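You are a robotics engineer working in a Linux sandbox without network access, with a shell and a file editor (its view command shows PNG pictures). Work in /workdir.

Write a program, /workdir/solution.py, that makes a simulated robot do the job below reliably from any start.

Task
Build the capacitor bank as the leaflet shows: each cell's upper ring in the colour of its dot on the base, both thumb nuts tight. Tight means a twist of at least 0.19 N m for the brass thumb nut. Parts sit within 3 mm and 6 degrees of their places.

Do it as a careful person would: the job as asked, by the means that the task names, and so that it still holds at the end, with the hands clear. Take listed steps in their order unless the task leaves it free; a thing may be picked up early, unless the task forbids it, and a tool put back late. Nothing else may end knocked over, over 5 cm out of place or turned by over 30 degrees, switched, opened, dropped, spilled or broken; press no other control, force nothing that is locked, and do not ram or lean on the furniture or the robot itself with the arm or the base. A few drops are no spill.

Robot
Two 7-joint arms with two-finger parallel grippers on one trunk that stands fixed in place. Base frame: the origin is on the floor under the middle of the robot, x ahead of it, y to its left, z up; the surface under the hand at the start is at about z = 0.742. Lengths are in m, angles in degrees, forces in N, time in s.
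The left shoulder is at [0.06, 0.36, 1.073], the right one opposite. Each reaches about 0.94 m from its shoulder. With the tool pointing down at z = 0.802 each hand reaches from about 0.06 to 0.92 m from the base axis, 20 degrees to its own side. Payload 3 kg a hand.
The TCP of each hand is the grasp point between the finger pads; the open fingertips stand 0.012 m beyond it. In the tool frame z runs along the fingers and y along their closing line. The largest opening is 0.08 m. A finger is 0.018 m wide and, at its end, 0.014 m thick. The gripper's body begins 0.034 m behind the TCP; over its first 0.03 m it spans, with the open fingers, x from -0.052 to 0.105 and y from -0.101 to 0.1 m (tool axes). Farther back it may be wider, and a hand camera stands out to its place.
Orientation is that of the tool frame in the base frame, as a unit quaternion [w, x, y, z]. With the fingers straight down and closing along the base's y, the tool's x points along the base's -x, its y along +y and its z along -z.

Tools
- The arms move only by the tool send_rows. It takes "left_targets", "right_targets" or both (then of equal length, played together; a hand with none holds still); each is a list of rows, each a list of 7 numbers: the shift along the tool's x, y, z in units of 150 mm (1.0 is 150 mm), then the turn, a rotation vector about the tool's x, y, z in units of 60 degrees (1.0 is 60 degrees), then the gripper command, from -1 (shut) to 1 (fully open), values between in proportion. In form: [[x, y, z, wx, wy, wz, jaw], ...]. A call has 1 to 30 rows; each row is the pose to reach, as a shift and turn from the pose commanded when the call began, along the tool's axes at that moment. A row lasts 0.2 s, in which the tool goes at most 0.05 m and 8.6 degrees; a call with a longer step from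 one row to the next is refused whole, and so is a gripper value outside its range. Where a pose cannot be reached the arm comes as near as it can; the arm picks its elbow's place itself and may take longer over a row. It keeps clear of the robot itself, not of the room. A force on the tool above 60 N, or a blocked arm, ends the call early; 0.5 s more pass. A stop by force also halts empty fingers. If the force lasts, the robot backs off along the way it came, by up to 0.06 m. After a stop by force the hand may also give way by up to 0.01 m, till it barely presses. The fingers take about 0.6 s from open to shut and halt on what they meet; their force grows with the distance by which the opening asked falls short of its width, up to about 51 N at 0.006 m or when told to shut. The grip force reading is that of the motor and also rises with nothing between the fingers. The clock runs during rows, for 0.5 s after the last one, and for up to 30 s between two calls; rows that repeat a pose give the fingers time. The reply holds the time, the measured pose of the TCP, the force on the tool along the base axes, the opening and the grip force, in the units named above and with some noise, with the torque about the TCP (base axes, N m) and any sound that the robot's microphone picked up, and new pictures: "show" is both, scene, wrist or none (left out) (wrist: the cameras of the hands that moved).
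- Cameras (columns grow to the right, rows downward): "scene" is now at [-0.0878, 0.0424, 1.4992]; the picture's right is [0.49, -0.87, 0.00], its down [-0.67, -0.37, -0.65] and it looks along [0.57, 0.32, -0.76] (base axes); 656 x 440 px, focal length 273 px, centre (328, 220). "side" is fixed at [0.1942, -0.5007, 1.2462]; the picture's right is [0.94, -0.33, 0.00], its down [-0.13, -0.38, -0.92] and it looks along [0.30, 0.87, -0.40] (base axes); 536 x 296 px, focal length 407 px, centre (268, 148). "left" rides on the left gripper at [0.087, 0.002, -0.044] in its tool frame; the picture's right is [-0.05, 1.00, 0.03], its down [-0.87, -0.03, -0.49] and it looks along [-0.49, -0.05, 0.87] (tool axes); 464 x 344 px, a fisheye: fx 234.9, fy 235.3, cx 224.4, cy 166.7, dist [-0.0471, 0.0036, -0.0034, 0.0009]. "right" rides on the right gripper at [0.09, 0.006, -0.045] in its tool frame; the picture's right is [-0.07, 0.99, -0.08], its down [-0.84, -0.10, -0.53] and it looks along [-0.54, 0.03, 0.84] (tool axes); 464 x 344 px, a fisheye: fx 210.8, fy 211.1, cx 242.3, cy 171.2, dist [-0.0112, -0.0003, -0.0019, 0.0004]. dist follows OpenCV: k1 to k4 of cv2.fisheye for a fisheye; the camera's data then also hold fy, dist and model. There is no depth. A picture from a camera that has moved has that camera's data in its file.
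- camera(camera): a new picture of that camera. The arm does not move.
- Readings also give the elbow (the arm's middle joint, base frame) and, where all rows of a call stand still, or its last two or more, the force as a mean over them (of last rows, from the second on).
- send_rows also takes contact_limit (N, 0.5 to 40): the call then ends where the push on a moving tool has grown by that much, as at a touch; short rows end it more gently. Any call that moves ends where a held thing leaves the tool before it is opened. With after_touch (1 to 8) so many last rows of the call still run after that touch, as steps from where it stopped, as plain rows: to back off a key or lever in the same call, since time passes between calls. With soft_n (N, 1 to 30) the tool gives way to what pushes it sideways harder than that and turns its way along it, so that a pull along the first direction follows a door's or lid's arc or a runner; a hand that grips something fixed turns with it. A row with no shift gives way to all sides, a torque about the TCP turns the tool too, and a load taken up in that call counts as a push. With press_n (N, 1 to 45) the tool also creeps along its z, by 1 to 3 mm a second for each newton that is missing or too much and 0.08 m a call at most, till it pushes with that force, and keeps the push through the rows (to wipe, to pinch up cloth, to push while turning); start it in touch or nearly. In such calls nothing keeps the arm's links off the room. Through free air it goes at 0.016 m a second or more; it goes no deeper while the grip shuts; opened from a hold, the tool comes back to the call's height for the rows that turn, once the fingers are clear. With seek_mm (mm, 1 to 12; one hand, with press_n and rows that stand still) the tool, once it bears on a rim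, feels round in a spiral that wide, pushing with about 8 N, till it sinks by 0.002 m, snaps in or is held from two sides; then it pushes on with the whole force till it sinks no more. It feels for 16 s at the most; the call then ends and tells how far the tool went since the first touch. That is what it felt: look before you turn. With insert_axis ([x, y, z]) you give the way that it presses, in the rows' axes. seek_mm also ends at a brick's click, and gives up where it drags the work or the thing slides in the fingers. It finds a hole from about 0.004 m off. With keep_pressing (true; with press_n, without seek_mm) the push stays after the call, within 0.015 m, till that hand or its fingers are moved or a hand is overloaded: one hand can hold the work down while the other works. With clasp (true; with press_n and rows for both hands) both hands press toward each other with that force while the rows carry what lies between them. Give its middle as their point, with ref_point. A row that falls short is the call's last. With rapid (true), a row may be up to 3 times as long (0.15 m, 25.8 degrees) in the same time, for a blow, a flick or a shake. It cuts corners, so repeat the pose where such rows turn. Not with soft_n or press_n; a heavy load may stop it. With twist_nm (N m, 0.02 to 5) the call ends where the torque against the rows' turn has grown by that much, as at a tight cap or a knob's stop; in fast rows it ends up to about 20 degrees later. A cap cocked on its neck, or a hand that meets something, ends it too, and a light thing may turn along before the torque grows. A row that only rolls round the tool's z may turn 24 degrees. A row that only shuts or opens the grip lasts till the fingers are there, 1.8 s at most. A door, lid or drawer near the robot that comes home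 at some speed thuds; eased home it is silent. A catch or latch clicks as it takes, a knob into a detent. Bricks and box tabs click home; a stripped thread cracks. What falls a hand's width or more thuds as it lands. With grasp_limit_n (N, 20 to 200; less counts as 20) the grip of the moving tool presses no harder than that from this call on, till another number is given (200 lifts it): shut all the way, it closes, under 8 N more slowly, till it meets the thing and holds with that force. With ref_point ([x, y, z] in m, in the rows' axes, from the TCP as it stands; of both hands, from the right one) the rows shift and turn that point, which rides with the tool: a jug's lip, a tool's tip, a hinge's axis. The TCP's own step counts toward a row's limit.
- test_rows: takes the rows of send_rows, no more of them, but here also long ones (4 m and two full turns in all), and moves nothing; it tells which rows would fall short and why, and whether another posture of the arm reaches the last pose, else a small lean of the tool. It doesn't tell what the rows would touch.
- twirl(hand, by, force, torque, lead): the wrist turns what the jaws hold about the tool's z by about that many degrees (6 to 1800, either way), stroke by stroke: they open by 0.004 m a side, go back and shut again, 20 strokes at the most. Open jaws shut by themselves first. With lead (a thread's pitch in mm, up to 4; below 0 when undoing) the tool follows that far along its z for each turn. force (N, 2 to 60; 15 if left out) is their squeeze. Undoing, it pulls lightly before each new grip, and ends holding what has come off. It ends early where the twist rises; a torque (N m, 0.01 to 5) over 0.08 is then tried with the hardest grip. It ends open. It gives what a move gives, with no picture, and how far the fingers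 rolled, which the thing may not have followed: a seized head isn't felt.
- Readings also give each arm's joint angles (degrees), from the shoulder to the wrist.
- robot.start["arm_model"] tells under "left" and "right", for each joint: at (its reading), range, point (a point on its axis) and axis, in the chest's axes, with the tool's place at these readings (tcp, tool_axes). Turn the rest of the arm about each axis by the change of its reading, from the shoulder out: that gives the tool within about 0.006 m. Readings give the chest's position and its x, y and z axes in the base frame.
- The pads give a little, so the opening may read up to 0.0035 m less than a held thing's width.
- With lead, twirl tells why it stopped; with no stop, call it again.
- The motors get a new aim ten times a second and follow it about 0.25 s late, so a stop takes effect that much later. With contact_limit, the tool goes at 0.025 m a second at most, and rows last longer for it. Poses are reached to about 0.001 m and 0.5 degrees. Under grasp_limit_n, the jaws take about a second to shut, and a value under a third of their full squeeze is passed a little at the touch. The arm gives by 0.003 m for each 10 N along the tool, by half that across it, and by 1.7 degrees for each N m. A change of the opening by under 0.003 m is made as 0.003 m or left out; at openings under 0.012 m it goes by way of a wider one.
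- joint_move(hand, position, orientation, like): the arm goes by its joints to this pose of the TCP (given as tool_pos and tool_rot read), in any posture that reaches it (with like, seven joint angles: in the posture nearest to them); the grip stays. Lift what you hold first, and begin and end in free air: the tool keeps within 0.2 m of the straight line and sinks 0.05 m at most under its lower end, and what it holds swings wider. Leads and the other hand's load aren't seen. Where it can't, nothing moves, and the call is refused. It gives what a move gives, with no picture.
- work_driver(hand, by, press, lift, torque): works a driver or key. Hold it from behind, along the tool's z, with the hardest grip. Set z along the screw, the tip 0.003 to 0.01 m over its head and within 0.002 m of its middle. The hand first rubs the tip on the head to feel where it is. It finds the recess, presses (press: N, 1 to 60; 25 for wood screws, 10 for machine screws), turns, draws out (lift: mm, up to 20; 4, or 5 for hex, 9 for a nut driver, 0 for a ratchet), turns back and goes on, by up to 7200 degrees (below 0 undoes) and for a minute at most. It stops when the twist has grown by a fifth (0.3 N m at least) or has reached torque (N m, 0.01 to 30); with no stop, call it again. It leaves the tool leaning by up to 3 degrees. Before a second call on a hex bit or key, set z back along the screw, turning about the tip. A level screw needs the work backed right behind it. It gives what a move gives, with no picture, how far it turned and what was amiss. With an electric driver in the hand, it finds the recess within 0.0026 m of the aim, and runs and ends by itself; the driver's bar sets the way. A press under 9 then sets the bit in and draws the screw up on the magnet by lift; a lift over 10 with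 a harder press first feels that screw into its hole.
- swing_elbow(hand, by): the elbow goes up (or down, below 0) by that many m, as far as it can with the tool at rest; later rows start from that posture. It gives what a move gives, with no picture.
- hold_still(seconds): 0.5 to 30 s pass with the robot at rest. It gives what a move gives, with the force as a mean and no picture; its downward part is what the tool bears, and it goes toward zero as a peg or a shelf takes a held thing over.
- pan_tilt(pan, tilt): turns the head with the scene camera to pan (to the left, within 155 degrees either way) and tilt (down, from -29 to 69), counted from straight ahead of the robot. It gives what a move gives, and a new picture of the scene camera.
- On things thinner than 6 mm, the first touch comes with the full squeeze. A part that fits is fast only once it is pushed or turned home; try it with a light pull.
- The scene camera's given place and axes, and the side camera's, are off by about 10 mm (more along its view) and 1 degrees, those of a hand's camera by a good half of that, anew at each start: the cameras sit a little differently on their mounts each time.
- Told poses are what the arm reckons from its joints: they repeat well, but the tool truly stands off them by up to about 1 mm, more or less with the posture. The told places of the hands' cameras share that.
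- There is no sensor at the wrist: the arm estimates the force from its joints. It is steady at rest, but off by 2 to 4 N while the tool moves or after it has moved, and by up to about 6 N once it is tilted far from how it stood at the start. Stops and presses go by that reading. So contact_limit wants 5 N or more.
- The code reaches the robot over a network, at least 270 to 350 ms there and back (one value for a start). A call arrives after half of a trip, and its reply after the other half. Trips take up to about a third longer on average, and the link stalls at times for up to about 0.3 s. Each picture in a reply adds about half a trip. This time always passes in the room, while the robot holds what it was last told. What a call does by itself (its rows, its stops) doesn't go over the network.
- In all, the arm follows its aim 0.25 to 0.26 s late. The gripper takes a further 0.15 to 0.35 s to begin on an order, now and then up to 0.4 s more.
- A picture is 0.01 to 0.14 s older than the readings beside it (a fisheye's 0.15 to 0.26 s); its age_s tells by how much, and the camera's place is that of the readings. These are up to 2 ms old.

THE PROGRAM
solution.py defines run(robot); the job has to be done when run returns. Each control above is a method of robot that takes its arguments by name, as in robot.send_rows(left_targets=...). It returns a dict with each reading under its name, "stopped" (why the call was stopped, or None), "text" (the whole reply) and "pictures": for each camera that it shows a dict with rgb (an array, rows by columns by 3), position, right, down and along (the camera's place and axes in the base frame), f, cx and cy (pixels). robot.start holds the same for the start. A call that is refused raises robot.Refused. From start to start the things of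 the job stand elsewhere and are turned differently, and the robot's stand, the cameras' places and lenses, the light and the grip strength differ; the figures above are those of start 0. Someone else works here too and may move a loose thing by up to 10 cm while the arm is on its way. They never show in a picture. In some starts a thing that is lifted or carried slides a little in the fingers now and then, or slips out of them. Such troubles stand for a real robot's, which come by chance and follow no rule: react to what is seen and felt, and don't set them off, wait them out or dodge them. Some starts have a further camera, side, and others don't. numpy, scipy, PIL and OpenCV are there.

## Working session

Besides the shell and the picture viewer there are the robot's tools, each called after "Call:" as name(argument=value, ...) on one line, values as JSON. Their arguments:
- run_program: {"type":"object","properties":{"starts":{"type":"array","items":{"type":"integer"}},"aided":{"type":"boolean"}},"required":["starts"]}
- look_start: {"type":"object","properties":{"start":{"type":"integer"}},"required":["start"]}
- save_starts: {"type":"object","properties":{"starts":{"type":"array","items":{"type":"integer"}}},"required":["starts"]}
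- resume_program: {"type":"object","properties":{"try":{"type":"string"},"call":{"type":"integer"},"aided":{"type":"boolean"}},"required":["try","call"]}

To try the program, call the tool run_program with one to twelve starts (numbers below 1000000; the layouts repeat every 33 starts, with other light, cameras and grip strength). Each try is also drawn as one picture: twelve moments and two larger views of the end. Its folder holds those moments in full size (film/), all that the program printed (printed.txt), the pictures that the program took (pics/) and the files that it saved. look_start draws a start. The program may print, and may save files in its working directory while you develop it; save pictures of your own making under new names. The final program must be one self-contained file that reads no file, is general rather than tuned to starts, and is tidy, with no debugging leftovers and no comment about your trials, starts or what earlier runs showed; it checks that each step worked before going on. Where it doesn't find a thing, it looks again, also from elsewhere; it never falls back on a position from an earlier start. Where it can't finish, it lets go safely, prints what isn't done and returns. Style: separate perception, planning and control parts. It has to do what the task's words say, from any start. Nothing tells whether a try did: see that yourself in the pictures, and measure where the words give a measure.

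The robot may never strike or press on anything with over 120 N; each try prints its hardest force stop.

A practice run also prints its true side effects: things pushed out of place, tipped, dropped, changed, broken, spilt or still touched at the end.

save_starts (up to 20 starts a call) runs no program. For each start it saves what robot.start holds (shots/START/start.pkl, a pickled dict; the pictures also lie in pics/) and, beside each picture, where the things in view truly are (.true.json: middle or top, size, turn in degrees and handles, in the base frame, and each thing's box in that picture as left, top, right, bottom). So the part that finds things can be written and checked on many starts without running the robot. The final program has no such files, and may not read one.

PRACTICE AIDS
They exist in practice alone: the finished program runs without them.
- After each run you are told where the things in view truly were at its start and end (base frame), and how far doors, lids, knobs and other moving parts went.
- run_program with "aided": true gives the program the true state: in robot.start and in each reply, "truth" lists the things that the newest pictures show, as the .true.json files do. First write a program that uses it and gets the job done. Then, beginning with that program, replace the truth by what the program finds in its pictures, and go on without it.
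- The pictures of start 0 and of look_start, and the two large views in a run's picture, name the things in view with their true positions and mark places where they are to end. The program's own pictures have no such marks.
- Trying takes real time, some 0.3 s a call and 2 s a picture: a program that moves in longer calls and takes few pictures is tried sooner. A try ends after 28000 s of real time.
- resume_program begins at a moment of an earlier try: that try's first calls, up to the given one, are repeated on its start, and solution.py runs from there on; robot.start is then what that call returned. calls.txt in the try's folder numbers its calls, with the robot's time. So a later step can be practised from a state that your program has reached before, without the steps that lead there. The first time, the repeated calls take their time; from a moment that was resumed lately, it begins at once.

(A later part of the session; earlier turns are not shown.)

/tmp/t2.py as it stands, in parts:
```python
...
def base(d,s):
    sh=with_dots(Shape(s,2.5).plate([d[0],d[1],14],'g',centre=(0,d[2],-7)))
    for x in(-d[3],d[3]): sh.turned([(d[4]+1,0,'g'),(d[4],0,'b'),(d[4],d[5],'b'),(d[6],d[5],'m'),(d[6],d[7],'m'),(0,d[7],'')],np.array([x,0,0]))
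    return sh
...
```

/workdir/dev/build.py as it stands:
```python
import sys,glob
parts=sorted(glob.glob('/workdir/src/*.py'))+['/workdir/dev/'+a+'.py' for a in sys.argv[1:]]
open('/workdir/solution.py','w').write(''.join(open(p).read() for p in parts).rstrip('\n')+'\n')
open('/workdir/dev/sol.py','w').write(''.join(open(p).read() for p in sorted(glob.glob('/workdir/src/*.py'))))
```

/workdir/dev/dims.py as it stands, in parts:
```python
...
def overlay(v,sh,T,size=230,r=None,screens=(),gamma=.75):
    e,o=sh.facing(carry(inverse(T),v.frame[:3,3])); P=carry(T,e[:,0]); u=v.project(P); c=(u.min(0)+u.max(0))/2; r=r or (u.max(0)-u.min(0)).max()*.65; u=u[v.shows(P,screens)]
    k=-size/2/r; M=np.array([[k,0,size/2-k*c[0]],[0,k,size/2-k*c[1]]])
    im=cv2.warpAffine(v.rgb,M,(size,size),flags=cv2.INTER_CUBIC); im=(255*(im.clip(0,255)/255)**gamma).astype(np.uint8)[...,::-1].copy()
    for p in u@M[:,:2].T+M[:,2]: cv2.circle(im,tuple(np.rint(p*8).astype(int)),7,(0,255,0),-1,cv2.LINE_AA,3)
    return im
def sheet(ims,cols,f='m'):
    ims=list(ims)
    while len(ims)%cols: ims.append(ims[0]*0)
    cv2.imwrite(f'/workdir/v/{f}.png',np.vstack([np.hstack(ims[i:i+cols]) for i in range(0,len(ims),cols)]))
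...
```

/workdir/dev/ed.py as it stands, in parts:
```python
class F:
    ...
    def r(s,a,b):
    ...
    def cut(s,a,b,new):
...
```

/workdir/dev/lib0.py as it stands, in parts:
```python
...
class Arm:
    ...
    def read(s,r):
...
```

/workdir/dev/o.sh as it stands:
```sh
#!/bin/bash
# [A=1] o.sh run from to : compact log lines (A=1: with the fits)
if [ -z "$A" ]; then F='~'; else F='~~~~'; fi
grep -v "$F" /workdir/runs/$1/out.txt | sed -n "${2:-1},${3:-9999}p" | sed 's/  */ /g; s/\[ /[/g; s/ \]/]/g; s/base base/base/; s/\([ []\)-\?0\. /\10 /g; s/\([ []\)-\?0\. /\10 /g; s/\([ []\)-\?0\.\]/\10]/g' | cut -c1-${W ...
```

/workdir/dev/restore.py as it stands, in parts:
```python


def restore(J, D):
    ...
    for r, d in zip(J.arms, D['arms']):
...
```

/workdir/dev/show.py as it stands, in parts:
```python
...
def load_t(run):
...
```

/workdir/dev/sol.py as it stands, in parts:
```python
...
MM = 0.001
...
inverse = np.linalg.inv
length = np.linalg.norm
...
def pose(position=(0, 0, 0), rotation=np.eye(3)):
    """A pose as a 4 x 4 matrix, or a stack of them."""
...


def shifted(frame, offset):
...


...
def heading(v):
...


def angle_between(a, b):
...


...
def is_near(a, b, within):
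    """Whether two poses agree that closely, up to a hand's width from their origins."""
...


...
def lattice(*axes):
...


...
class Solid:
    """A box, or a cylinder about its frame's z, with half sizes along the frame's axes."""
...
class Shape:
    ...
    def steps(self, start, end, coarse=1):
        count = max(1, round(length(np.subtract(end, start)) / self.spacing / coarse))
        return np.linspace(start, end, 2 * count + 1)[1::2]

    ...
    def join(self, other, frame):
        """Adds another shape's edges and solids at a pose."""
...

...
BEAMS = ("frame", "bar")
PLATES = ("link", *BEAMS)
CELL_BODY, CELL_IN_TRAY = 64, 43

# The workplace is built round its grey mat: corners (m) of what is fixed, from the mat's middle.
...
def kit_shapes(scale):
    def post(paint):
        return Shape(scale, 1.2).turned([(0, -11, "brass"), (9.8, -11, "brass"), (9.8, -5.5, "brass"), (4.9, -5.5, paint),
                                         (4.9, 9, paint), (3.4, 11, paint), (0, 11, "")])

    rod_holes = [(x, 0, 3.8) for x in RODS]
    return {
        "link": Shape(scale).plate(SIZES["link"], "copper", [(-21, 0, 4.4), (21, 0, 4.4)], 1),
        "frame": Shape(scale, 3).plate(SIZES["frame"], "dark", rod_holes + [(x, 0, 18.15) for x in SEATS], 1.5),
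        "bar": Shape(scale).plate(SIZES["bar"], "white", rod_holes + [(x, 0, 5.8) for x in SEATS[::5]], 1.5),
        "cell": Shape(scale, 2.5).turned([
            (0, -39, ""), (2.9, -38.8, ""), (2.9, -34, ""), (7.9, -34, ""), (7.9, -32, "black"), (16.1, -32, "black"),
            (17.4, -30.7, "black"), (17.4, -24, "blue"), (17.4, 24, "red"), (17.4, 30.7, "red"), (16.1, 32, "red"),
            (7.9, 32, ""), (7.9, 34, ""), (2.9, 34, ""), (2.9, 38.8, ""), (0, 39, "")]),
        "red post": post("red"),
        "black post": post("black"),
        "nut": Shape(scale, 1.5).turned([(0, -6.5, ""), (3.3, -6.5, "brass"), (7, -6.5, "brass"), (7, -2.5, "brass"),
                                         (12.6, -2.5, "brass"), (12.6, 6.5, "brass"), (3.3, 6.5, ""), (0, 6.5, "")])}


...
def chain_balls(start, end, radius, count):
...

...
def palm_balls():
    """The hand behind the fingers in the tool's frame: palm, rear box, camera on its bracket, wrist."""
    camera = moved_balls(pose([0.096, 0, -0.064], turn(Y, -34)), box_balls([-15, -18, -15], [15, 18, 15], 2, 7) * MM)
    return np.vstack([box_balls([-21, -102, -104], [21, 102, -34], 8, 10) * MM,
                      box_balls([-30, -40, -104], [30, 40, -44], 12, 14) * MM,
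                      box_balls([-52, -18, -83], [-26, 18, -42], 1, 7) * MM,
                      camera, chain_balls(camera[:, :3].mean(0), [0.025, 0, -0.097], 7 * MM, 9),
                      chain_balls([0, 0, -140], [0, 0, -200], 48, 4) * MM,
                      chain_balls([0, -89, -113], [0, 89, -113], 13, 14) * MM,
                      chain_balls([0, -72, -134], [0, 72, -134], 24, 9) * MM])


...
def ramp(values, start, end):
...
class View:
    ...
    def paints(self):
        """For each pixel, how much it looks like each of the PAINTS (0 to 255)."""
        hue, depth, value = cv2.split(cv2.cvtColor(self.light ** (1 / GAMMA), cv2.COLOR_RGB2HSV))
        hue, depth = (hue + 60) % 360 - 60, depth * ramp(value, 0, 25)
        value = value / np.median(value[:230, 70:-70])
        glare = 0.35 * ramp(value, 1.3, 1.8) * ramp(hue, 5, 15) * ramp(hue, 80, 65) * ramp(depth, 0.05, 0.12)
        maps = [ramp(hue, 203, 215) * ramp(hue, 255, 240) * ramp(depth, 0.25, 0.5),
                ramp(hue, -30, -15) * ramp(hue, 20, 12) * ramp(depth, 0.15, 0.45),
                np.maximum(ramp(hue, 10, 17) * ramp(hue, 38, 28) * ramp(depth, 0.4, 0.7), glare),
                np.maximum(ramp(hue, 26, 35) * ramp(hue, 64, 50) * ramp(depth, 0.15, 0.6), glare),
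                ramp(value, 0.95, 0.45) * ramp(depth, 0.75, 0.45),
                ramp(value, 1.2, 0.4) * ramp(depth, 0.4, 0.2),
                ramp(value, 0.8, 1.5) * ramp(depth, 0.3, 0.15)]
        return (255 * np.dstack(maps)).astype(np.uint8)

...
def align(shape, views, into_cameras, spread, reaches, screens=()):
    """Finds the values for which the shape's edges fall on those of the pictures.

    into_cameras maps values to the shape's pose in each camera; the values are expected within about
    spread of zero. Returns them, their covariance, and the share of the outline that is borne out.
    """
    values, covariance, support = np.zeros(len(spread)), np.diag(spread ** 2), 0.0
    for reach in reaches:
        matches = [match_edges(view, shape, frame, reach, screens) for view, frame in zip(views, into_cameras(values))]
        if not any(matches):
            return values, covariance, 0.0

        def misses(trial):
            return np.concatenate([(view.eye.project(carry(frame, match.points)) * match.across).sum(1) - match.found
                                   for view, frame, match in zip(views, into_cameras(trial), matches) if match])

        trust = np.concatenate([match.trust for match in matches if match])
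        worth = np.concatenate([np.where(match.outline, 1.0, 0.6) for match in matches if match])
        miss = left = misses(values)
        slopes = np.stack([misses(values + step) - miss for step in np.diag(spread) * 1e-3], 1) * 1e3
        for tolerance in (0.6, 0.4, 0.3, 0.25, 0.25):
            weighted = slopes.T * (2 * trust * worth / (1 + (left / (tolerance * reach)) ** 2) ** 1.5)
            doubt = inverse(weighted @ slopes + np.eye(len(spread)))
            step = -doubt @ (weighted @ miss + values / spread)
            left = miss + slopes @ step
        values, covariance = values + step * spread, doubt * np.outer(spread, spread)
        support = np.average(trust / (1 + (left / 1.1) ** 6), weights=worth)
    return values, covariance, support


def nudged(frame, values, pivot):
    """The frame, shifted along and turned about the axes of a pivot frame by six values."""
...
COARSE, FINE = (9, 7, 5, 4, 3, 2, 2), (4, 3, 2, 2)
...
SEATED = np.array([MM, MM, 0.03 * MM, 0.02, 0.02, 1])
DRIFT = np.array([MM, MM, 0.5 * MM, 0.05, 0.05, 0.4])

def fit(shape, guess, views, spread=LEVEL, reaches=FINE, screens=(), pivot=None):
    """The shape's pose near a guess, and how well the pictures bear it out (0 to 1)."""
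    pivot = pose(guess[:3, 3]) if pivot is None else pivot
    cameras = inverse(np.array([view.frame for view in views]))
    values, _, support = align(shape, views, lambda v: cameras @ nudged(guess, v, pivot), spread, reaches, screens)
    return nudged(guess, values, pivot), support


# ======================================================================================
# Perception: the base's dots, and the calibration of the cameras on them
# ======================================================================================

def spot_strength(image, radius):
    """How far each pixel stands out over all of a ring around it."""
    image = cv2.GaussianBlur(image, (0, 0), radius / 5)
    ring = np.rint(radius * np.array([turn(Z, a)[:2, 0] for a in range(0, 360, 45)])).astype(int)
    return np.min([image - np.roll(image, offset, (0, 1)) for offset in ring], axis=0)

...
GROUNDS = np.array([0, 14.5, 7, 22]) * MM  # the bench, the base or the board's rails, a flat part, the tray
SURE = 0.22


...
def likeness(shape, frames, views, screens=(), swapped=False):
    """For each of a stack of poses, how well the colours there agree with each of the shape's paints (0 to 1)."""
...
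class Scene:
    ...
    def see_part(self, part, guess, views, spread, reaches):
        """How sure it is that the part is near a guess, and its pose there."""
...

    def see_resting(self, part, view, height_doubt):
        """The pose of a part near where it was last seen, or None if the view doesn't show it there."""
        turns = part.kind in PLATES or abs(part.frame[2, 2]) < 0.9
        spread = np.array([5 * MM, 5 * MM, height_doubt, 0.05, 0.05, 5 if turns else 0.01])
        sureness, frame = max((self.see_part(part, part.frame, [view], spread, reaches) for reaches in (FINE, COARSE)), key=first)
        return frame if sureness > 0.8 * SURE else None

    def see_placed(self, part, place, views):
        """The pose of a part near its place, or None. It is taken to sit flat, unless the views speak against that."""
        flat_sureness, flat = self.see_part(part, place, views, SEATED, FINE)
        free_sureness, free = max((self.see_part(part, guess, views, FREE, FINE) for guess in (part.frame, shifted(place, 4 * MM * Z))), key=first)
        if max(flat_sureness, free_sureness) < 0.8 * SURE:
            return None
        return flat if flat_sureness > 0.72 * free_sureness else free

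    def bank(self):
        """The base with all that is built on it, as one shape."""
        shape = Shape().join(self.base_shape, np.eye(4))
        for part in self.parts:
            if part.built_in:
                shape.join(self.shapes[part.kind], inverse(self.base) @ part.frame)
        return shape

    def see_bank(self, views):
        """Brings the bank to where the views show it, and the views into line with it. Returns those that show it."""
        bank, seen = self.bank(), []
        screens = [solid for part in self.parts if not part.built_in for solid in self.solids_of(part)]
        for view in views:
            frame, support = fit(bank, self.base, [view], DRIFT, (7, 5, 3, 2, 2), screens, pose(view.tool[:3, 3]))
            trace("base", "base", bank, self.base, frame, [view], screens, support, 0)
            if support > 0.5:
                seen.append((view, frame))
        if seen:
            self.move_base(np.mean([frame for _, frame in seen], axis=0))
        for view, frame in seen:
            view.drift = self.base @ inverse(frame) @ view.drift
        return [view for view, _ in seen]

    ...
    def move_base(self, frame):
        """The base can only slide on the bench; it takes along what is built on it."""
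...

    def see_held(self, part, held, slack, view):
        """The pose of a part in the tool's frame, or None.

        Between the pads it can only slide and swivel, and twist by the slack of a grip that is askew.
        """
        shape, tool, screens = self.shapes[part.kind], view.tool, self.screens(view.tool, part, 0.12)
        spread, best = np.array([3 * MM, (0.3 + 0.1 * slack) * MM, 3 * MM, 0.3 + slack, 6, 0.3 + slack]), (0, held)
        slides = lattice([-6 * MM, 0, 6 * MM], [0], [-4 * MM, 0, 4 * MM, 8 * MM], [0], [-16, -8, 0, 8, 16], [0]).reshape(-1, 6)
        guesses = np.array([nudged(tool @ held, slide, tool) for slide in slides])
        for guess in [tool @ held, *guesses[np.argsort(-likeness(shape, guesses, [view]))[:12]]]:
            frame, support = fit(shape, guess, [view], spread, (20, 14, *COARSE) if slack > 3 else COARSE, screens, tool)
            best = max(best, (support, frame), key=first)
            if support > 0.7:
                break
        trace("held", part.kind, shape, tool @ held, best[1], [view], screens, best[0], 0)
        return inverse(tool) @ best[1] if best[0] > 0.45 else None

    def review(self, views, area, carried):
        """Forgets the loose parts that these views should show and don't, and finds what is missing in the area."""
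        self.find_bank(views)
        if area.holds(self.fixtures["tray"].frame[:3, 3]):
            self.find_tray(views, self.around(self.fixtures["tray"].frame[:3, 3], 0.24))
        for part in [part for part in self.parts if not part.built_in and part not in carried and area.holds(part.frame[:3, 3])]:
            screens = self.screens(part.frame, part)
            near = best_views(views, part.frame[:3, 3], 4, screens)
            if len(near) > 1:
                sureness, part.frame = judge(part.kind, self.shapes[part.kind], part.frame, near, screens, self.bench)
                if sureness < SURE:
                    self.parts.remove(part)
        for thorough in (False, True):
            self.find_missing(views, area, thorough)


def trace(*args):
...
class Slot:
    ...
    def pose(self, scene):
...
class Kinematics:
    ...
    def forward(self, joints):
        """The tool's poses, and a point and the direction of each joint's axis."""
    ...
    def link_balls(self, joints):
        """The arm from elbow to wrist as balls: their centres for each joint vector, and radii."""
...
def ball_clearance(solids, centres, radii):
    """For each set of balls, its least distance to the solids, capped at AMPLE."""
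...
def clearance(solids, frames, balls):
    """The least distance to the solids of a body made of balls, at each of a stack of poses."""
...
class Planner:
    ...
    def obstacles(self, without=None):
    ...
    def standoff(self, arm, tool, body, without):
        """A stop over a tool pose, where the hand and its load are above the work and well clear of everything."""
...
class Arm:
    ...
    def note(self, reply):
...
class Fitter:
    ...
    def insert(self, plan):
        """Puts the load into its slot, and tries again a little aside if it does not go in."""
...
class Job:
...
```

View /workdir/v/m.png

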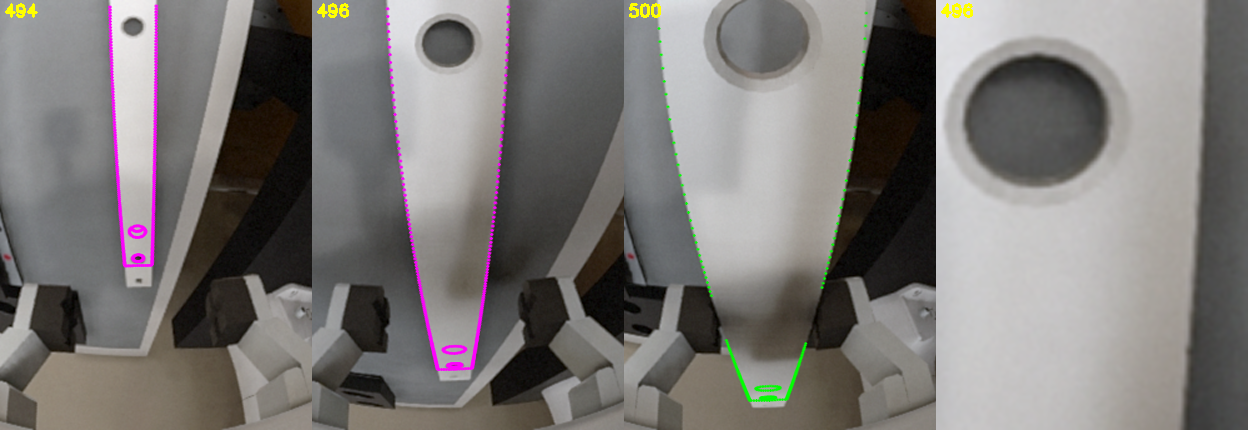

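```bash
cd /workdir && export OMP_NUM_THREADS=1 OPENBLAS_NUM_THREADS=1 && cat > dev/f.sh <<'E'
#!/bin/bash
# f.sh run from to : log lines with fits, by call number
A=1 /workdir/dev/o.sh $1 | awk -F'[][]' -v a=$2 -v b=$3 '{if($2+0>0 && $1==" ")n=$2+0; if(n>=a && n<=b)print}' | uniq | cut -c2-${W:-100}
E
chmod +x dev/f.sh; dev/f.sh 016_start16 308 348; dev/f.sh 016_start14 117 126; dev/f.sh 016_start14 180 197;  python3 dev/calls.py 016_start14 259 268 j; python3 dev/calls.py 016_start19 440 446 j;  python3 dev/show.py 016_start16 crop=130,20,330,220 k=2 c=3 309 324 344
```

```text
[310] ~see cell d [0.3 -1.1 0] r [0 0 0] sup 0.56 0.17
rouble: the cell is not where it was
[323] ~base d [0.2 0.3 -0.2] r [0 0 -0.1] sup 0.67 0.00
[323] ~base d [-0.8 0 -0.6] r [0 0 -0.2] sup 0.59 0.00
[323] ~base d [0.2 0.2 -0.3] r [0 0 -0.1] sup 0.66 0.00
[323] ~base d [0.8 0.4 -0.4] r [0 0 0.1] sup 0.57 0.00
eft hand: cell to cell 4
[323] t=764 cost 0.4 at [664.95 509.26 795.64] tilt 0/0 grip [0 0 -21.2]
[326] ~see cell d [0.4 0.1 0] r [0 0 0] sup 0.58 0.18
[326] ~see cell d [0.4 0.1 0] r [0 0 0] sup 0.58 0.17
rouble: the cell is not where it was
[339] ~base d [-0.1 0.3 -0.3] r [0 0 -0.1] sup 0.64 0.00
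[339] ~base d [-0.9 0.3 0.4] r [0 0.1 -0.2] sup 0.70 0.00
[339] ~base d [0.2 -0.3 -0.5] r [0 0 0] sup 0.70 0.00
[339] ~base d [-0.4 0.2 -0.9] r [0.1 0 -0.3] sup 0.58 0.00
eft hand: cell to cell 4
[339] t=798 cost 0.4 at [665.07 509.49 795.24] tilt 0/0 grip [0 0 -21.2]
[342] ~see cell d [-0.1 0.6 0] r [0 0 0] sup 0.65 0.32
[342] ~see cell d [0 0.6 0] r [0 0 0] sup 0.64 0.31
[344] ~see cell d [-0.7 -0.3 1.2] r [0 0 0] sup 0.61 0.27
[344] ~see cell d [-0.7 -0.3 1.2] r [0 0 0] sup 0.60 0.26
[346] grip 37.1 37.1 14.0
[348] ~held cell d [-0.4 0.1 0.2] r [0.3 0.3 0] sup 0.61 0.00
[118] ~held link d [-0.3 0 0.2] r [0.1 0 0] sup 0.81 0.00
[118] ~base d [-0.2 0 -0.1] r [0 0 0] sup 0.65 0.00
[118] sink [0.7 -0.2 3.2] True miss [0.9 3.3 0.3]
[119] KEY the right tool went since the first touch: [-0.0109, -0.0023, -0.0041]
[121] ~held link d [0.1 -0.2 -0.4] r [0.1 0 0] sup 0.69 0.00
[121] ~base d [0.7 -0.1 -1.2] r [0 0 0.6] sup 0.17 0.00
[121] sink [-9.6 -1.6 -1.] True miss [9.3 -0.6 0.5]
[123] ~held link d [0.8 0.1 -0.5] r [0 0.4 -0.1] sup 0.85 0.00
[123] ~base d [0.1 -0.7 -1.] r [0 0 0.3] sup 0.14 0.00
[126] ~held link d [-0.7 0 0.4] r [0 -0.2 0] sup 0.84 0.00
[126] ~base d [-0.3 -0.1 -0.1] r [0 0 -1.1] sup 0.15 0.00
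[126] sink [0.5 1.1 3.4] True miss [1.8 3.2 0.3]
[180] ~see link d [0.7 0.8 0] r [0 0 0.1] sup 0.86 0.68
[180] ~see link d [0.7 0.8 0] r [0 0 0] sup 0.86 0.68
[182] ~see link d [0.4 0 -0.7] r [0 0 0.1] sup 0.80 0.62
[184] grip 17.5 18.7 14.0
[186] ~held link d [0.6 0.5 -0.5] r [0 0.7 -0.2] sup 0.83 0.00
[188] ~held link d [0.2 0 -0.1] r [0 0.3 0] sup 0.87 0.00
[188] ~base d [-0.1 0.5 0.5] r [0 0 -0.1] sup 0.69 0.00
[190] ~held link d [-2.4 0.2 -0.4] r [-0.1 -5.5 0.1] sup 0.60 0.00
[190] ~base d [0.4 0.4 0.2] r [0 0 0] sup 0.75 0.00
[193] ~held link d [-5.7 0 5.6] r [0 -14.7 0] sup 0.68 0.00
[193] ~base d [-0.1 -0.3 -0.1] r [0.1 0 -0.2] sup 0.71 0.00
[193] sink [0.4 -0.1 2.1] True miss [1.5 2.8 15.]
[194] KEY the left tool went since the first touch: [0.0023, 0.0091, -0.0025]
[196] ~held link d [-529. -617.5 516.9] r [105.6 109. 32.6] sup 0.00 0.00
rouble: the link has slipped
260 send_ l [17, 10] t611 p[811.9 468. 778.3] yaw66 z[-7.3 8.4] F[-0.3 1.9 -0.3] w47.2 J[-3 67 -5 54 -5 66 63] 
262 send_ l [8, 8] t614 p[806.6 470.1 749.8] yaw67 z[-7.3 8.3] F[0. 1.8 1.2] w47.2 J[-4 69 -5 54 -5 63 64] 
263 send_ l [3] t616 p[806.6 470.1 750.] yaw67 z[-7.3 8.3] F[-0.1 1.9 1.1] w31.6 J[-4 69 -5 54 -5 63 64] 
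264 send_ l [12] t619 p[807. 440.6 885.3] yaw67 z[-7.3 8.3] F[-0.4 1.4 0.7] w31.6 J[-1 55 -6 61 -4 72 64] 
266 send_ l [7] t623 p[806.6 440.5 910.2] yaw67 z[-7.3 8.3] F[-0.6 0.6 -0.9] w31.6 J[-1 53 -6 60 -4 74 64] 
267 joint l [] t626 p[378.4 327.1 1373.1] yaw74 z[-0.3 -0.] F[-0.5 1.9 -0.3] w31.6 J[4 -34 1 105 1 108 79] 
268 joint r [] t630 p[634.1 252.1 980.3] yaw-29 z[-12.3 32.9] F[0.4 -0.6 3.] w80.0 J[32 60 18 48 22 62 66] 
440 joint l [] t1053 p[560.8 402.7 907.6] yaw7 z[-15.7 -16.] F[-0.7 0.7 -0.7] w80.0 J[-15 16 6 122 14 62 -8] 
441 send_ l [1] t1054 p[561. 402.8 907.5] yaw7 z[-15.7 -15.8] F[-0.9 0.6 -0.5] w80.0 J[-15 16 6 122 13 62 -8] 
443 send_ l [7] t1060 p[559.5 407.7 932.] yaw7 z[-15.7 -15.8] F[-0.9 -0.5 -0.2] w80.0 J[-15 13 6 121 13 65 -8] 
444 joint l [] t1062 p[571.1 375.9 976.4] yaw-25 z[-25.1 -0.2] F[-1. -0.7 0.3] w80.0 J[-2 15 0 110 0 81 -24] 
445 send_ l [1] t1063 p[570.9 375.7 976.3] yaw-25 z[-25.2 -0.2] F[-1.4 -0.7 0.3] w80.0 J[-2 15 0 110 0 81 -24] 
```

View /workdir/v/m.png

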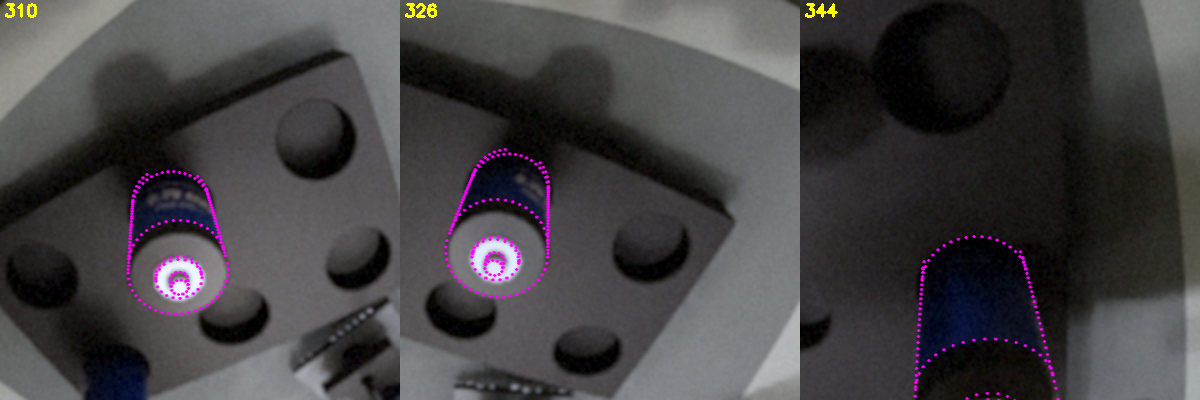

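```bash
cd /workdir && export OMP_NUM_THREADS=1 OPENBLAS_NUM_THREADS=1 && cat > dev/job.py <<'E'
"""job_at(run, idx): a Job with the state last saved at or before that call, and the arms as they stood at idx"""
from show import *
import types
exec(open('/workdir/dev/restore.py').read())
_C={}
def job_at(run,idx):
    if run not in _C: _C.clear(); _C[run]=load_t(run)
    L,E,V,T=_C[run]; J=Job(types.SimpleNamespace(start=L[0][2])); restore(J,[t[2] for t in T if t[1]=='state' and t[0]<=idx][-1])
    for a in J.arms: a.note([r for n,k,r in L[:idx+1] if 'left_tool_pos' in r][-1]); a.asked=a.tool
    return J,L,V,T
E
cat > /tmp/t.py <<'E'
import sys; sys.path.insert(0,'/workdir/dev')
from job import *
for run,i in(('016_start19',442),('016_start14',265)):
    J,L,V,T=job_at(run,i); p=[t for t in T if t[1]=='plan' and t[0]<=i][-1]; a=J.arms[0]; P=J.planner
    if i==265: a.load=min(J.scene.parts,key=lambda q:length((q.frame-p[3])[:3,3])); a.held=inverse(p[5])
    body=J.mover.body(a); stop=P.standoff(a,shifted(p[3],.03*Z) if i==442 else p[4],body,a.load); print(np.degrees([a.joints,stop[1]]).round())
    path=np.linspace(a.joints,stop[1],12); S=P.obstacles(a.load); print((clearance(S,a.kinematics.forward(path)[0],body)*1e3).round(),(ball_clearance(S,*a.kinematics.link_balls(path))*1e3).round())
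    for k,s in J.scene.fixtures.items():
        c=min(clearance([s],a.kinematics.forward(path)[0],body).min(),ball_clearance([s],*a.kinematics.link_balls(path)).min())
        if c<.02: print(k,c)
E
python3 /tmp/t.py
```

```text
[[-15.  16.   6. 122.  13.  62.  -8.]
 [ 41.  57.   4.  60.   5.  49. -31.]]
[ 40.  40.  40.  24.   0. -11.  -7.  -6. -12.  -9. -12.  40.] [40. 40. 40. 40. 40. 40. 40. 40. 40. 40. 40. 40.]
leaflet -0.012138833973815932
[[ -1.  55.  -6.  61.  -4.  72.  64.]
 [ 48.  24.  -3. 118.  -5.  27. -42.]]
[ 29. -22.  -8.  16.  40.  40.  40.  40.  40.  31.  40.  40.] [40. 40. 40. 40. 40. 40. 40. 40. 40. 40. 40. 40.]
leaflet -0.021608693701513353
```

```bash
cd /workdir && export OMP_NUM_THREADS=1 OPENBLAS_NUM_THREADS=1 && python3 dev/calls.py 016_start14 183 197; python3 dev/show.py 016_start14 crop=130,110,350,320 k=1.45 c=4 188 190 193 196
```

```text
183 send_ l [8, 8] t401 p[479.5 -191.8 760.] yaw-78 z[-5.9 27.9] F[0.5 0.6 3.] w32.4 
184 send_ l [3] t403 p[479.6 -191.8 760.1] yaw-78 z[-5.9 27.9] F[0.7 0.7 3.1] w17.5 
185 send_ l [10] t406 p[480. -191.9 881.9] yaw-78 z[-5.9 27.9] F[-0.2 0.2 2.] w17.5 
187 joint l [] t409 p[598.5 156.2 882.1] yaw-85 z[-2.5 28.3] F[-0.4 2.2 1.3] w17.5 
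189 send_ l [14, 10] t416 p[597.6 156.6 768.7] yaw-85 z[-2.2 27.7] F[0.9 1.4 1.5] w17.5 
191 send_ l [3, 10] t418 p[597.6 158. 766.] yaw-85 z[-2.5 32.3] F[-0.3 1.2 1.7] w17.5 
192 send_ l [7, 6] t420 p[597.9 157.6 761.9] yaw-85 z[-2.5 32.3] F[0.4 1.2 3.] w17.5 stopped in row 6 (left hand): the force on the too
194 send_ l [3, 8, 4, 3] t431 p[600.6 166.2 759.1] yaw-88 z[-1.3 32.5] F[-7.9 0.6 12.1] w17.9 
195 send_ l [3, 6] t433 p[600.6 166.1 759.1] yaw-88 z[-1.4 32.5] F[-7.9 0.7 11.8] w17.9 
197 send_ l [11] t436 p[601.6 167.4 894.9] yaw-88 z[-1.5 32.6] F[-0.3 0. 0.6] w17.9 
```

View /workdir/v/m.png

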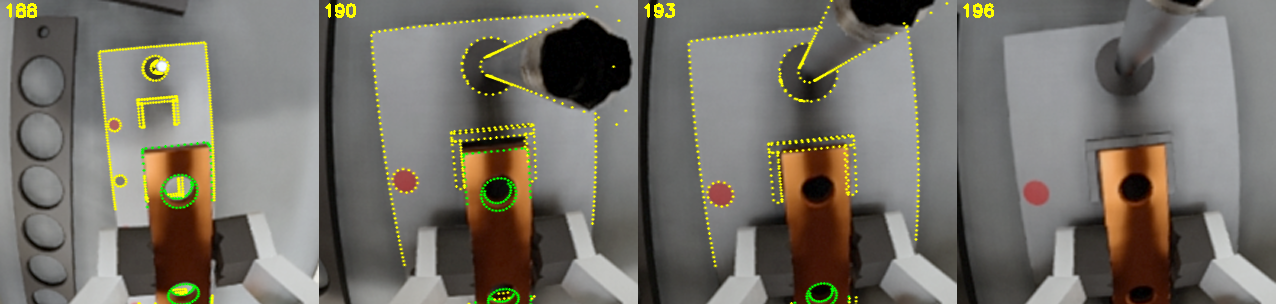

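```bash
cd /workdir && export OMP_NUM_THREADS=1 OPENBLAS_NUM_THREADS=1 && cp -r src v/src_ctx4 && cat dev/ed.py && cat > /tmp/e.py <<'E'
import sys; sys.path.insert(0,'/workdir/dev')
from ed import F
f=F('b_shapes')
f.r("""        count = max(1, round(length(np.subtract(end, start)) / self.spacing / coarse))
""","""        count = np.clip(round(length(np.subtract(end, start)) / self.spacing / coarse), 1, 40)
""")
f.r("""(9.8, -5.5, "brass"), (4.9, -5.5, paint),
                                         (4.9, 9, paint), (3.4, 11, paint), (0, 11, "")])""","""(9.8, -5.3, "brass"), (5, -5.3, paint),
                                         (5, 8.8, paint), (3.5, 10.8, paint), (0, 10.8, "")])""")
f.r("""(3.3, -6.5, "brass"), (7, -6.5, "brass"), (7, -2.5, "brass"),
                                         (12.6, -2.5, "brass"), (12.6, 6.5, "brass"), (3.3, 6.5, ""), (0, 6.5, "")])}""","""(3.8, -6.5, "brass"), (7, -6.5, "brass"), (7, -2.5, "brass"),
                                         (12.45, -2.5, "brass"), (12.45, 6.5, "brass"), (3.8, 6.5, ""), (0, 6.5, "")])}""")
f.r("""PLATES = ("link", *BEAMS)
""","""PLATES = ("link", *BEAMS)
POSTS = ("red post", "black post")
""")
f.r("""                      chain_balls([0, 0, -140], [0, 0, -200], 48, 4) * MM,
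""","""                      chain_balls([85, 3, -42], [90, 3, -50], 10, 2) * MM,
                      chain_balls([0, 0, -140], [0, 0, -200], 48, 4) * MM,
""")
f.r("camera on its bracket, wrist","camera on its bracket, lens, wrist")
f=F('c_view')
f.r("""                ramp(value, 0.95, 0.45) * ramp(depth, 0.75, 0.45),
""","""                np.maximum(ramp(value, 0.95, 0.45) * ramp(depth, 0.75, 0.45), sheen),
""")
f.r("""        maps = [ramp(hue, 203""","""        sheen = 0.2 * ramp(value, 2.2, 1.5) * ramp(depth, 0.2, 0.1)
        maps = [ramp(hue, 203""")
f=F('d_fit')
f.r("""        support = np.average(trust / (1 + (left / 1.1) ** 6), weights=worth)
""","""        support = worth @ (trust / (1 + (left / 1.1) ** 6)) / max(worth.sum(), 15)
""")
f.r("""DRIFT = np""","""UPRIGHT = np.array([0.1 * MM, 0.1 * MM, 2 * MM, 0.2, 0.2, 0.01])
GRIPPED = np.array([0.08 * MM, 0.2 * MM, 0.08 * MM, 0.2, 0.3, 0.2])
DRIFT = np""")
f=F('e_find')
f.cut("    def see_resting","    def see_placed",'''    def see_resting(self, part, views):
        """The pose of a part near where it was last seen, or None if the last view doesn't show it there.

        Only views from two sides tell its height.
        """
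        turns = part.kind in PLATES or abs(part.frame[2, 2]) < 0.9
        spread = np.array([5 * MM, 5 * MM, 0.1 * MM, 0.05, 0.05, 5 if turns else 0.01])
        sureness, frame = max((self.see_part(part, part.frame, views[-1:], spread, reaches) for reaches in (FINE, COARSE)), key=first)
        if len(views) > 1 and is_near(frame, part.frame, 6 * MM):
            _, frame = max((self.see_part(part, shifted(part.frame, rise * MM * Z), views, spread + MM * np.eye(6)[2], FINE)
                            for rise in (0, -2.5, 2.5)), key=first)
        return frame if sureness > 0.6 * SURE else None

''')
f.r('''    def bank(self):''','''    def see_nut(self, nut, seat, view):
        """The pose of a nut on the rod over its seat, or None."""
        sureness, frame = max((self.see_part(nut, shifted(seat, rise * MM * Z), [view], UPRIGHT, (3, 2, 2)) for rise in (0, 2, 4, 6)), key=first)
        return frame if sureness > SURE else None

    def bank(self):''')
f.r('''            frame, support = fit(bank, self.base, [view], DRIFT, (7, 5, 3, 2, 2), screens, pose(view.tool[:3, 3]))
            trace("base", "base", bank, self.base, frame, [view], screens, support, 0)
            if support > 0.5:
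                seen.append((view, frame))
''','''            guesses = [shifted(self.base, drag) for drag in DRAGS]
            frame, support = best_fit(bank, guesses, [view], DRIFT, (7, 5, 3, 2, 2), screens, pose(view.tool[:3, 3]), enough=0.55)
            trace("base", "base", bank, self.base, frame, [view], screens, support, 0)
            if support > 0.5:
                seen.append((view, frame))
''')
f.r('''SURE = 0.22
''','''DRAGS = lattice(*[[0, -7 * MM, 7 * MM]] * 2, [0]).reshape(-1, 3)  # how the work may have shifted the loose base
SURE = 0.22
''')
f.cut("    def see_held","    def review",'''    def see_held(self, part, held, slack, view):
        """The pose of a part in the tool's frame, or None. It is taken to lie as it did, unless the view speaks against that.

        Between the pads it can only slide and swivel, and twist by the slack of a grip that is askew.
        """
        shape, tool, screens = self.shapes[part.kind], view.tool, self.screens(view.tool, part, 0.12)
        frame, support = fit(shape, tool @ held, [view], GRIPPED, (3, 2, 2), screens, tool)
        trace("kept", part.kind, shape, tool @ held, frame, [view], screens, support, 0)
        if support < 0.78 and part.kind not in POSTS:  # too little of a post shows to tell where it has slid
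            spread = np.array([3 * MM, (0.3 + 0.1 * slack) * MM, 3 * MM, 0.3 + slack, 6, 0.3 + slack])
            slides = lattice([-6 * MM, 0, 6 * MM], [0], [-4 * MM, 0, 4 * MM, 8 * MM], [0], [-16, -8, 0, 8, 16], [0]).reshape(-1, 6)
            guesses = np.array([nudged(tool @ held, slide, tool) for slide in slides])
            guesses = [tool @ held, *guesses[np.argsort(-likeness(shape, guesses, [view]))[:12 * (support < 0.55)]]]
            slid, more = best_fit(shape, guesses, [view], spread, (20, 14, *COARSE) if slack > 3 else COARSE, screens, tool, enough=0.7)
            if more > support + 0.1:
                frame, support = slid, more
        trace("held", part.kind, shape, tool @ held, frame, [view], screens, support, 0)
        return inverse(tool) @ frame if support > 0.45 else None

''')
f=F('d_fit')
f.r('''    return nudged(guess, values, pivot), support
''','''    return nudged(guess, values, pivot), support


def best_fit(shape, guesses, *how, enough):
    """Fits from one guess after another till one is borne out well enough. Returns the best pose and its support."""
    best = guesses[0], 0.0
    for guess in guesses:
        best = max(best, fit(shape, guess, *how), key=itemgetter(1))
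        if best[1] > enough:
            break
    return best
''')
E
python3 /tmp/e.py && python3 dev/build.py rec && cat > dev/replay.py <<'E'
"""replay.py run.. : redoes the traced fits with the present source"""
import sys; sys.path.insert(0,'/workdir/dev')
from job import *
import sol
np.set_printoptions(precision=1)
R={}; G={}
def tr(tag,*a): G[tag]=a
sol.trace=tr
for run in sys.argv[1:]:
    J,L,V,T=job_at(run,9999); seen=[]; out=[]
    for k,t in enumerate(T):
        if t[0]>610: break
        if t[1]=='state': J,_,_,_=job_at(run,t[0]); S=J.scene; seen=[]; part=J.plan and J.plan.part; held=J.plan and J.plan.arm.held; V=_C_V=V
        if t[1]=='plan' and part is None: plan=t; part=min([q for q in S.parts if q.kind==t[2]],key=lambda q:length((q.frame-t[3])[:3,3]))
        if t[1]=='see' and held is None and part and T[k-1][1] in('plan','see') and t[0] not in seen and len(seen)<2:
            seen.append(t[0]); f=S.see_resting(part,[V[i] for i in seen]); R.setdefault('see '+part.kind,[]).append(G['see'][-1])
            if f is None: out.append(f'{t[0]} NONE')
            else: part.frame=f
        if t[1]=='held':
            if held is None:
                d=inverse(V[t[0]].tool)[:3,:3]@(part.frame-T[k-1][4])[:3,3]; held=shifted(inverse(V[t[0]].tool)@t[3],d*[1,0,1])
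            h=S.see_held(part,held,angle_between(inverse(plan[5])[:3,2],(inverse(plan[3])@part.frame)[:3,2]) if len(seen)==2 else 0,V[t[0]]); R.setdefault('kept '+part.kind,[]).append(G['kept'][-2]); seen=[0]*3
            if h is None: out.append(f"{t[0]} {part.kind} LOST {G['kept'][-2]:.2f}")
            else:
                if length((h-held)[:3,3])>.9*MM: out.append(f"{t[0]} {part.kind} {(h-held)[:3,3]*1e3} {G['kept'][-2]:.2f}>{G['held'][-2]:.2f}")
                held=h; part.frame=V[t[0]].tool@held
        if t[1]=='base' and T[k-1][1]=='held' and part.kind!='bar':
            S.move_base(t[3]); S.see_bank([V[t[0]]]); R.setdefault('base '+part.kind,[]).append(G['base'][-2]); R.setdefault('base old',[]).append(t[6])
            if G['base'][-2]<.52 or t[6]<.5: out.append(f"{t[0]} base {t[6]:.2f}>{G['base'][-2]:.2f}")
    print(run,' '.join('; '.join(out).split()))
np.set_printoptions(precision=2)
for k in sorted(R): print(k,len(R[k]),np.percentile(R[k],[0,10,50,90]))
E
(python3 dev/replay.py 016_start14 016_start15 016_start16 > /tmp/a.txt 2>&1; python3 dev/replay.py 016_start18 016_start19 016_start20 > /tmp/b.txt 2>&1); cat /tmp/a.txt /tmp/b.txt
```

```text
class F:
    def __init__(s,name): s.p='/workdir/src/'+name+'.py'; s.t=open(s.p).read()
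    def r(s,a,b):
        assert s.t.count(a)==1,(s.t.count(a),a); s.t=s.t.replace(a,b); return s.w()
    def cut(s,a,b,new):
        i=s.t.index(a); j=s.t.index(b,i+1) if b else len(s.t); s.t=s.t[:i]+new+s.t[j:]; return s.w()
    def w(s): open(s.p,'w').write(s.t); return s
016_start14 94 link [-1.4 -0.2 -0.2] 0.52>0.83; 94 base 0.41>0.46; 121 base 0.17>0.62; 123 base 0.14>0.45; 126 base 0.15>0.62; 129 base 0.16>0.64; 131 base 0.14>0.49; 134 base 0.18>0.52; 137 base 0.16>0.58; 139 base 0.14>0.47; 142 base 0.15>0.50; 145 base 0.14>0.50; 163 link [2. 0.2 2.4] 0.20>0.89; 196 link LOST 0.00; 213 link [ 5.3 0.1 -4.1] 0.54>0.81; 221 link [ 0.9 0. -0.2] 0.58>0.71; 325 NONE; 329 cell [-3.4 0.1 4. ] 0.15>0.83; 445 NONE; 447 NONE; 451 cell LOST 0.00; 454 cell LOST 0.00; 456 cell LOST 0.00; 459 cell LOST 0.00; 532 red post LOST 0.42; 553 black post LOST 0.35; 573 bar [-0.4 0.3 3.3] 0.40>0.73
016_start15 136 link [ 1.2 0.4 -1.3] 0.62>0.87; 217 NONE; 219 NONE; 223 cell LOST 0.00; 225 cell LOST 0.00; 227 cell LOST 0.00; 227 base 0.49>0.46; 230 cell LOST 0.00; 368 NONE; 372 cell LOST 0.00; 388 cell [ 0.2 -0. -1.2] 0.65>0.87; 392 base 0.58>0.50; 395 cell [10.4 0.1 -6.6] 0.00>0.84; 400 cell [-11. -0. 6.] 0.17>0.83; 403 base 0.59>0.51; 497 red post LOST 0.40
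016_start16 275 base 0.37>0.38; 355 base 0.55>0.52; 469 black post LOST 0.41; 490 red post LOST 0.41
base black post 9 [0.65 0.65 0.67 0.69]
base cell 58 [0.38 0.54 0.66 0.75]
base frame 12 [0.62 0.63 0.71 0.76]
base link 64 [0.45 0.53 0.66 0.74]
base nut 6 [0.6  0.61 0.64 0.71]
base old 177 [0.14 0.58 0.69 0.77]
base red post 28 [0.58 0.6  0.7  0.75]
kept bar 10 [0.4  0.66 0.78 0.82]
kept black post 12 [0.35 0.42 0.73 0.83]
kept cell 81 [0.   0.   0.73 0.81]
kept frame 15 [0.63 0.7  0.76 0.79]
kept link 80 [0.   0.59 0.79 0.87]
kept nut 8 [0.83 0.87 0.92 0.96]
kept red post 31 [0.4  0.47 0.62 0.79]
see bar 4 [0.63 0.64 0.69 0.74]
see black post 6 [0.5  0.51 0.6  0.74]
see cell 50 [0.   0.19 0.41 0.61]
see frame 6 [0.52 0.54 0.61 0.74]
see link 32 [0.27 0.35 0.48 0.64]
see nut 4 [0.62 0.66 0.76 0.82]
see red post 6 [0.39 0.39 0.54 0.72]
016_start18 103 base 0.44>0.50; 105 base 0.40>0.50; 108 base 0.49>0.54; 119 base 0.63>0.51; 271 cell [ 1. 0.2 -0.7] 0.70>0.86; 316 base 0.56>0.51; 356 NONE; 360 cell [ 3.7 0.4 -6.2] 0.45>0.85; 392 base 0.51>0.44
016_start19 184 cell [ 0.8 0.6 -0.3] 0.72>0.82; 206 base 0.49>0.51; 223 cell [-1.1 0. 1.1] 0.66>0.84; 468 black post LOST 0.33; 470 black post LOST 0.31; 472 black post LOST 0.26; 475 black post LOST 0.32; 478 black post LOST 0.24; 480 black post LOST 0.22; 483 black post LOST 0.12
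016_start20 151 base 0.31>0.38; 252 base 0.56>0.49; 257 base 0.56>0.50; 438 black post LOST 0.35; 440 black post LOST 0.35; 445 black post LOST 0.33; 448 black post LOST 0.45; 450 black post LOST 0.36; 453 black post LOST 0.42
base black post 16 [0.53 0.54 0.7  0.73]
base cell 56 [0.44 0.53 0.65 0.79]
base frame 12 [0.59 0.63 0.67 0.74]
base link 53 [0.38 0.55 0.71 0.76]
base nut 6 [0.61 0.62 0.69 0.75]
base old 154 [0.31 0.56 0.72 0.79]
base red post 11 [0.68 0.68 0.74 0.79]
kept bar 41 [0.63 0.64 0.67 0.82]
kept black post 19 [0.12 0.24 0.35 0.75]
kept cell 82 [0.45 0.66 0.74 0.84]
kept frame 15 [0.61 0.7  0.81 0.83]
kept link 68 [0.7  0.76 0.84 0.89]
kept nut 8 [0.79 0.8  0.86 0.94]
kept red post 14 [0.51 0.52 0.72 0.91]
see bar 4 [0.34 0.35 0.45 0.57]
see black post 6 [0.51 0.51 0.59 0.76]
see cell 52 [0.16 0.29 0.45 0.63]
see frame 6 [0.54 0.56 0.6  0.74]
see link 30 [0.18 0.29 0.53 0.69]
see nut 4 [0.68 0.69 0.72 0.77]
see red post 6 [0.29 0.34 0.49 0.73]
```

```bash
cd /workdir && export OMP_NUM_THREADS=1 OPENBLAS_NUM_THREADS=1 && cat > /tmp/t.py <<'E'
import sys; sys.path.insert(0,'/workdir/dev')
from job import *
import sol
ims=[]
for run,ii in (('016_start20',[435,438]),('016_start19',[468,470]),('016_start14',[553,532]),('016_start16',[469,490])):
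    J,L,V,T=job_at(run,ii[0]); S=J.scene; k=[k for k,t in enumerate(T) if t[1]=='held' and T[k-1][1]=='see' and t[0]<=ii[0]][-1]
    for i in ii:
        k=[k for k,t in enumerate(T) if t[1]=='held' and T[k-1][1]=='see' and t[0]<=i][-1]; t=T[k]; held=inverse(V[t[0]].tool)@t[3]
        ims.append(overlay(V[i],S.shapes[t[2]],V[i].tool@held,300,r=42))
sheet(ims,4)
for run,ii in (('016_start14',[94,123,131,139]),('016_start18',[103,105,119,392,316]),('016_start20',[151,252]),('016_start16',[275])):
    for i in ii:
        J,L,V,T=job_at(run,i); S=J.scene; t=[t for t in T if t[0]==i and t[1]=='base'][0]; S.move_base(t[3]); scr=[Solid(*x) for x in t[5]]; v=V[i]; b=S.bank(); row=[]
        for sp,re in ((DRIFT,(7,5,3,2,2)),(DRIFT*[2,2,1,1,1,4],COARSE)):
            r=[fit(b,shifted(S.base,d),[v],sp,re,scr,pose(v.tool[:3,3])) for d in DRAGS]; f,s=max(r,key=lambda x:x[1]); row.append(f"{r[0][1]:.2f} {np.sort([x[1] for x in r])[[0,4,7,8]].round(2)} {((f-S.base)[:3,3]*1e3).round(1)} {heading(f[:3,0])-heading(S.base[:3,0]):.1f}")
        print(i,' | '.join(row))
E
python3 /tmp/t.py
```

```text
94 0.46 [0.25 0.33 0.44 0.46] [-1.   0.8 -0.3] -0.2 | 0.46 [0.26 0.36 0.46 0.48] [-4.7  1.  -0.6] -1.9
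123 0.18 [0.13 0.14 0.36 0.45] [-7.2 -6.9  0.2] 1.2 | 0.18 [0.12 0.15 0.45 0.6 ] [-7.6 -2.6  0. ] 1.1
131 0.17 [0.12 0.17 0.46 0.49] [-7.9 -0.4 -0. ] 1.1 | 0.17 [0.12 0.17 0.46 0.62] [-7.8 -2.7 -0.1] 1.1
139 0.17 [0.13 0.16 0.44 0.47] [-7.6 -0.8 -0.2] 1.1 | 0.20 [0.13 0.16 0.44 0.63] [-7.5 -2.8 -0.2] 1.0
103 0.47 [0.17 0.35 0.47 0.53] [-1.3  6.8 -0.5] -0.3 | 0.47 [0.17 0.39 0.47 0.58] [-1.7  5.8  0.1] -0.3
105 0.46 [0.16 0.32 0.46 0.5 ] [-0.9  8.7 -0.4] -0.3 | 0.54 [0.29 0.4  0.54 0.57] [-4.  -0.6  0.8] -0.4
119 0.46 [0.24 0.36 0.48 0.52] [ 4.3 -0.2  0.5] 1.4 | 0.74 [0.3  0.37 0.53 0.74] [2.3 0.4 0.5] 0.5
392 0.44 [0.14 0.21 0.33 0.44] [-0.1  0.3 -0.2] -0.0 | 0.51 [0.16 0.22 0.33 0.51] [-0.3 -1.2  0. ] -0.1
316 0.51 [0.11 0.16 0.28 0.51] [-0.2 -0.3  0.8] -0.1 | 0.51 [0.14 0.22 0.28 0.51] [-0.2 -0.3  0.8] -0.1
151 0.34 [0.09 0.2  0.34 0.37] [ 0.3 -7.2 -0.3] 0.6 | 0.39 [0.11 0.25 0.37 0.39] [-0.5 -1.1  0.3] -0.9
252 0.50 [0.15 0.21 0.25 0.5 ] [ 0.3  0.4 -0.3] -0.1 | 0.49 [0.16 0.22 0.49 0.49] [ 0.2  0.4 -0.3] -0.1
275 0.38 [0.17 0.21 0.26 0.38] [0.1 0.4 0.5] -0.2 | 0.38 [0.17 0.25 0.27 0.38] [0.  0.4 0.5] -0.2
```

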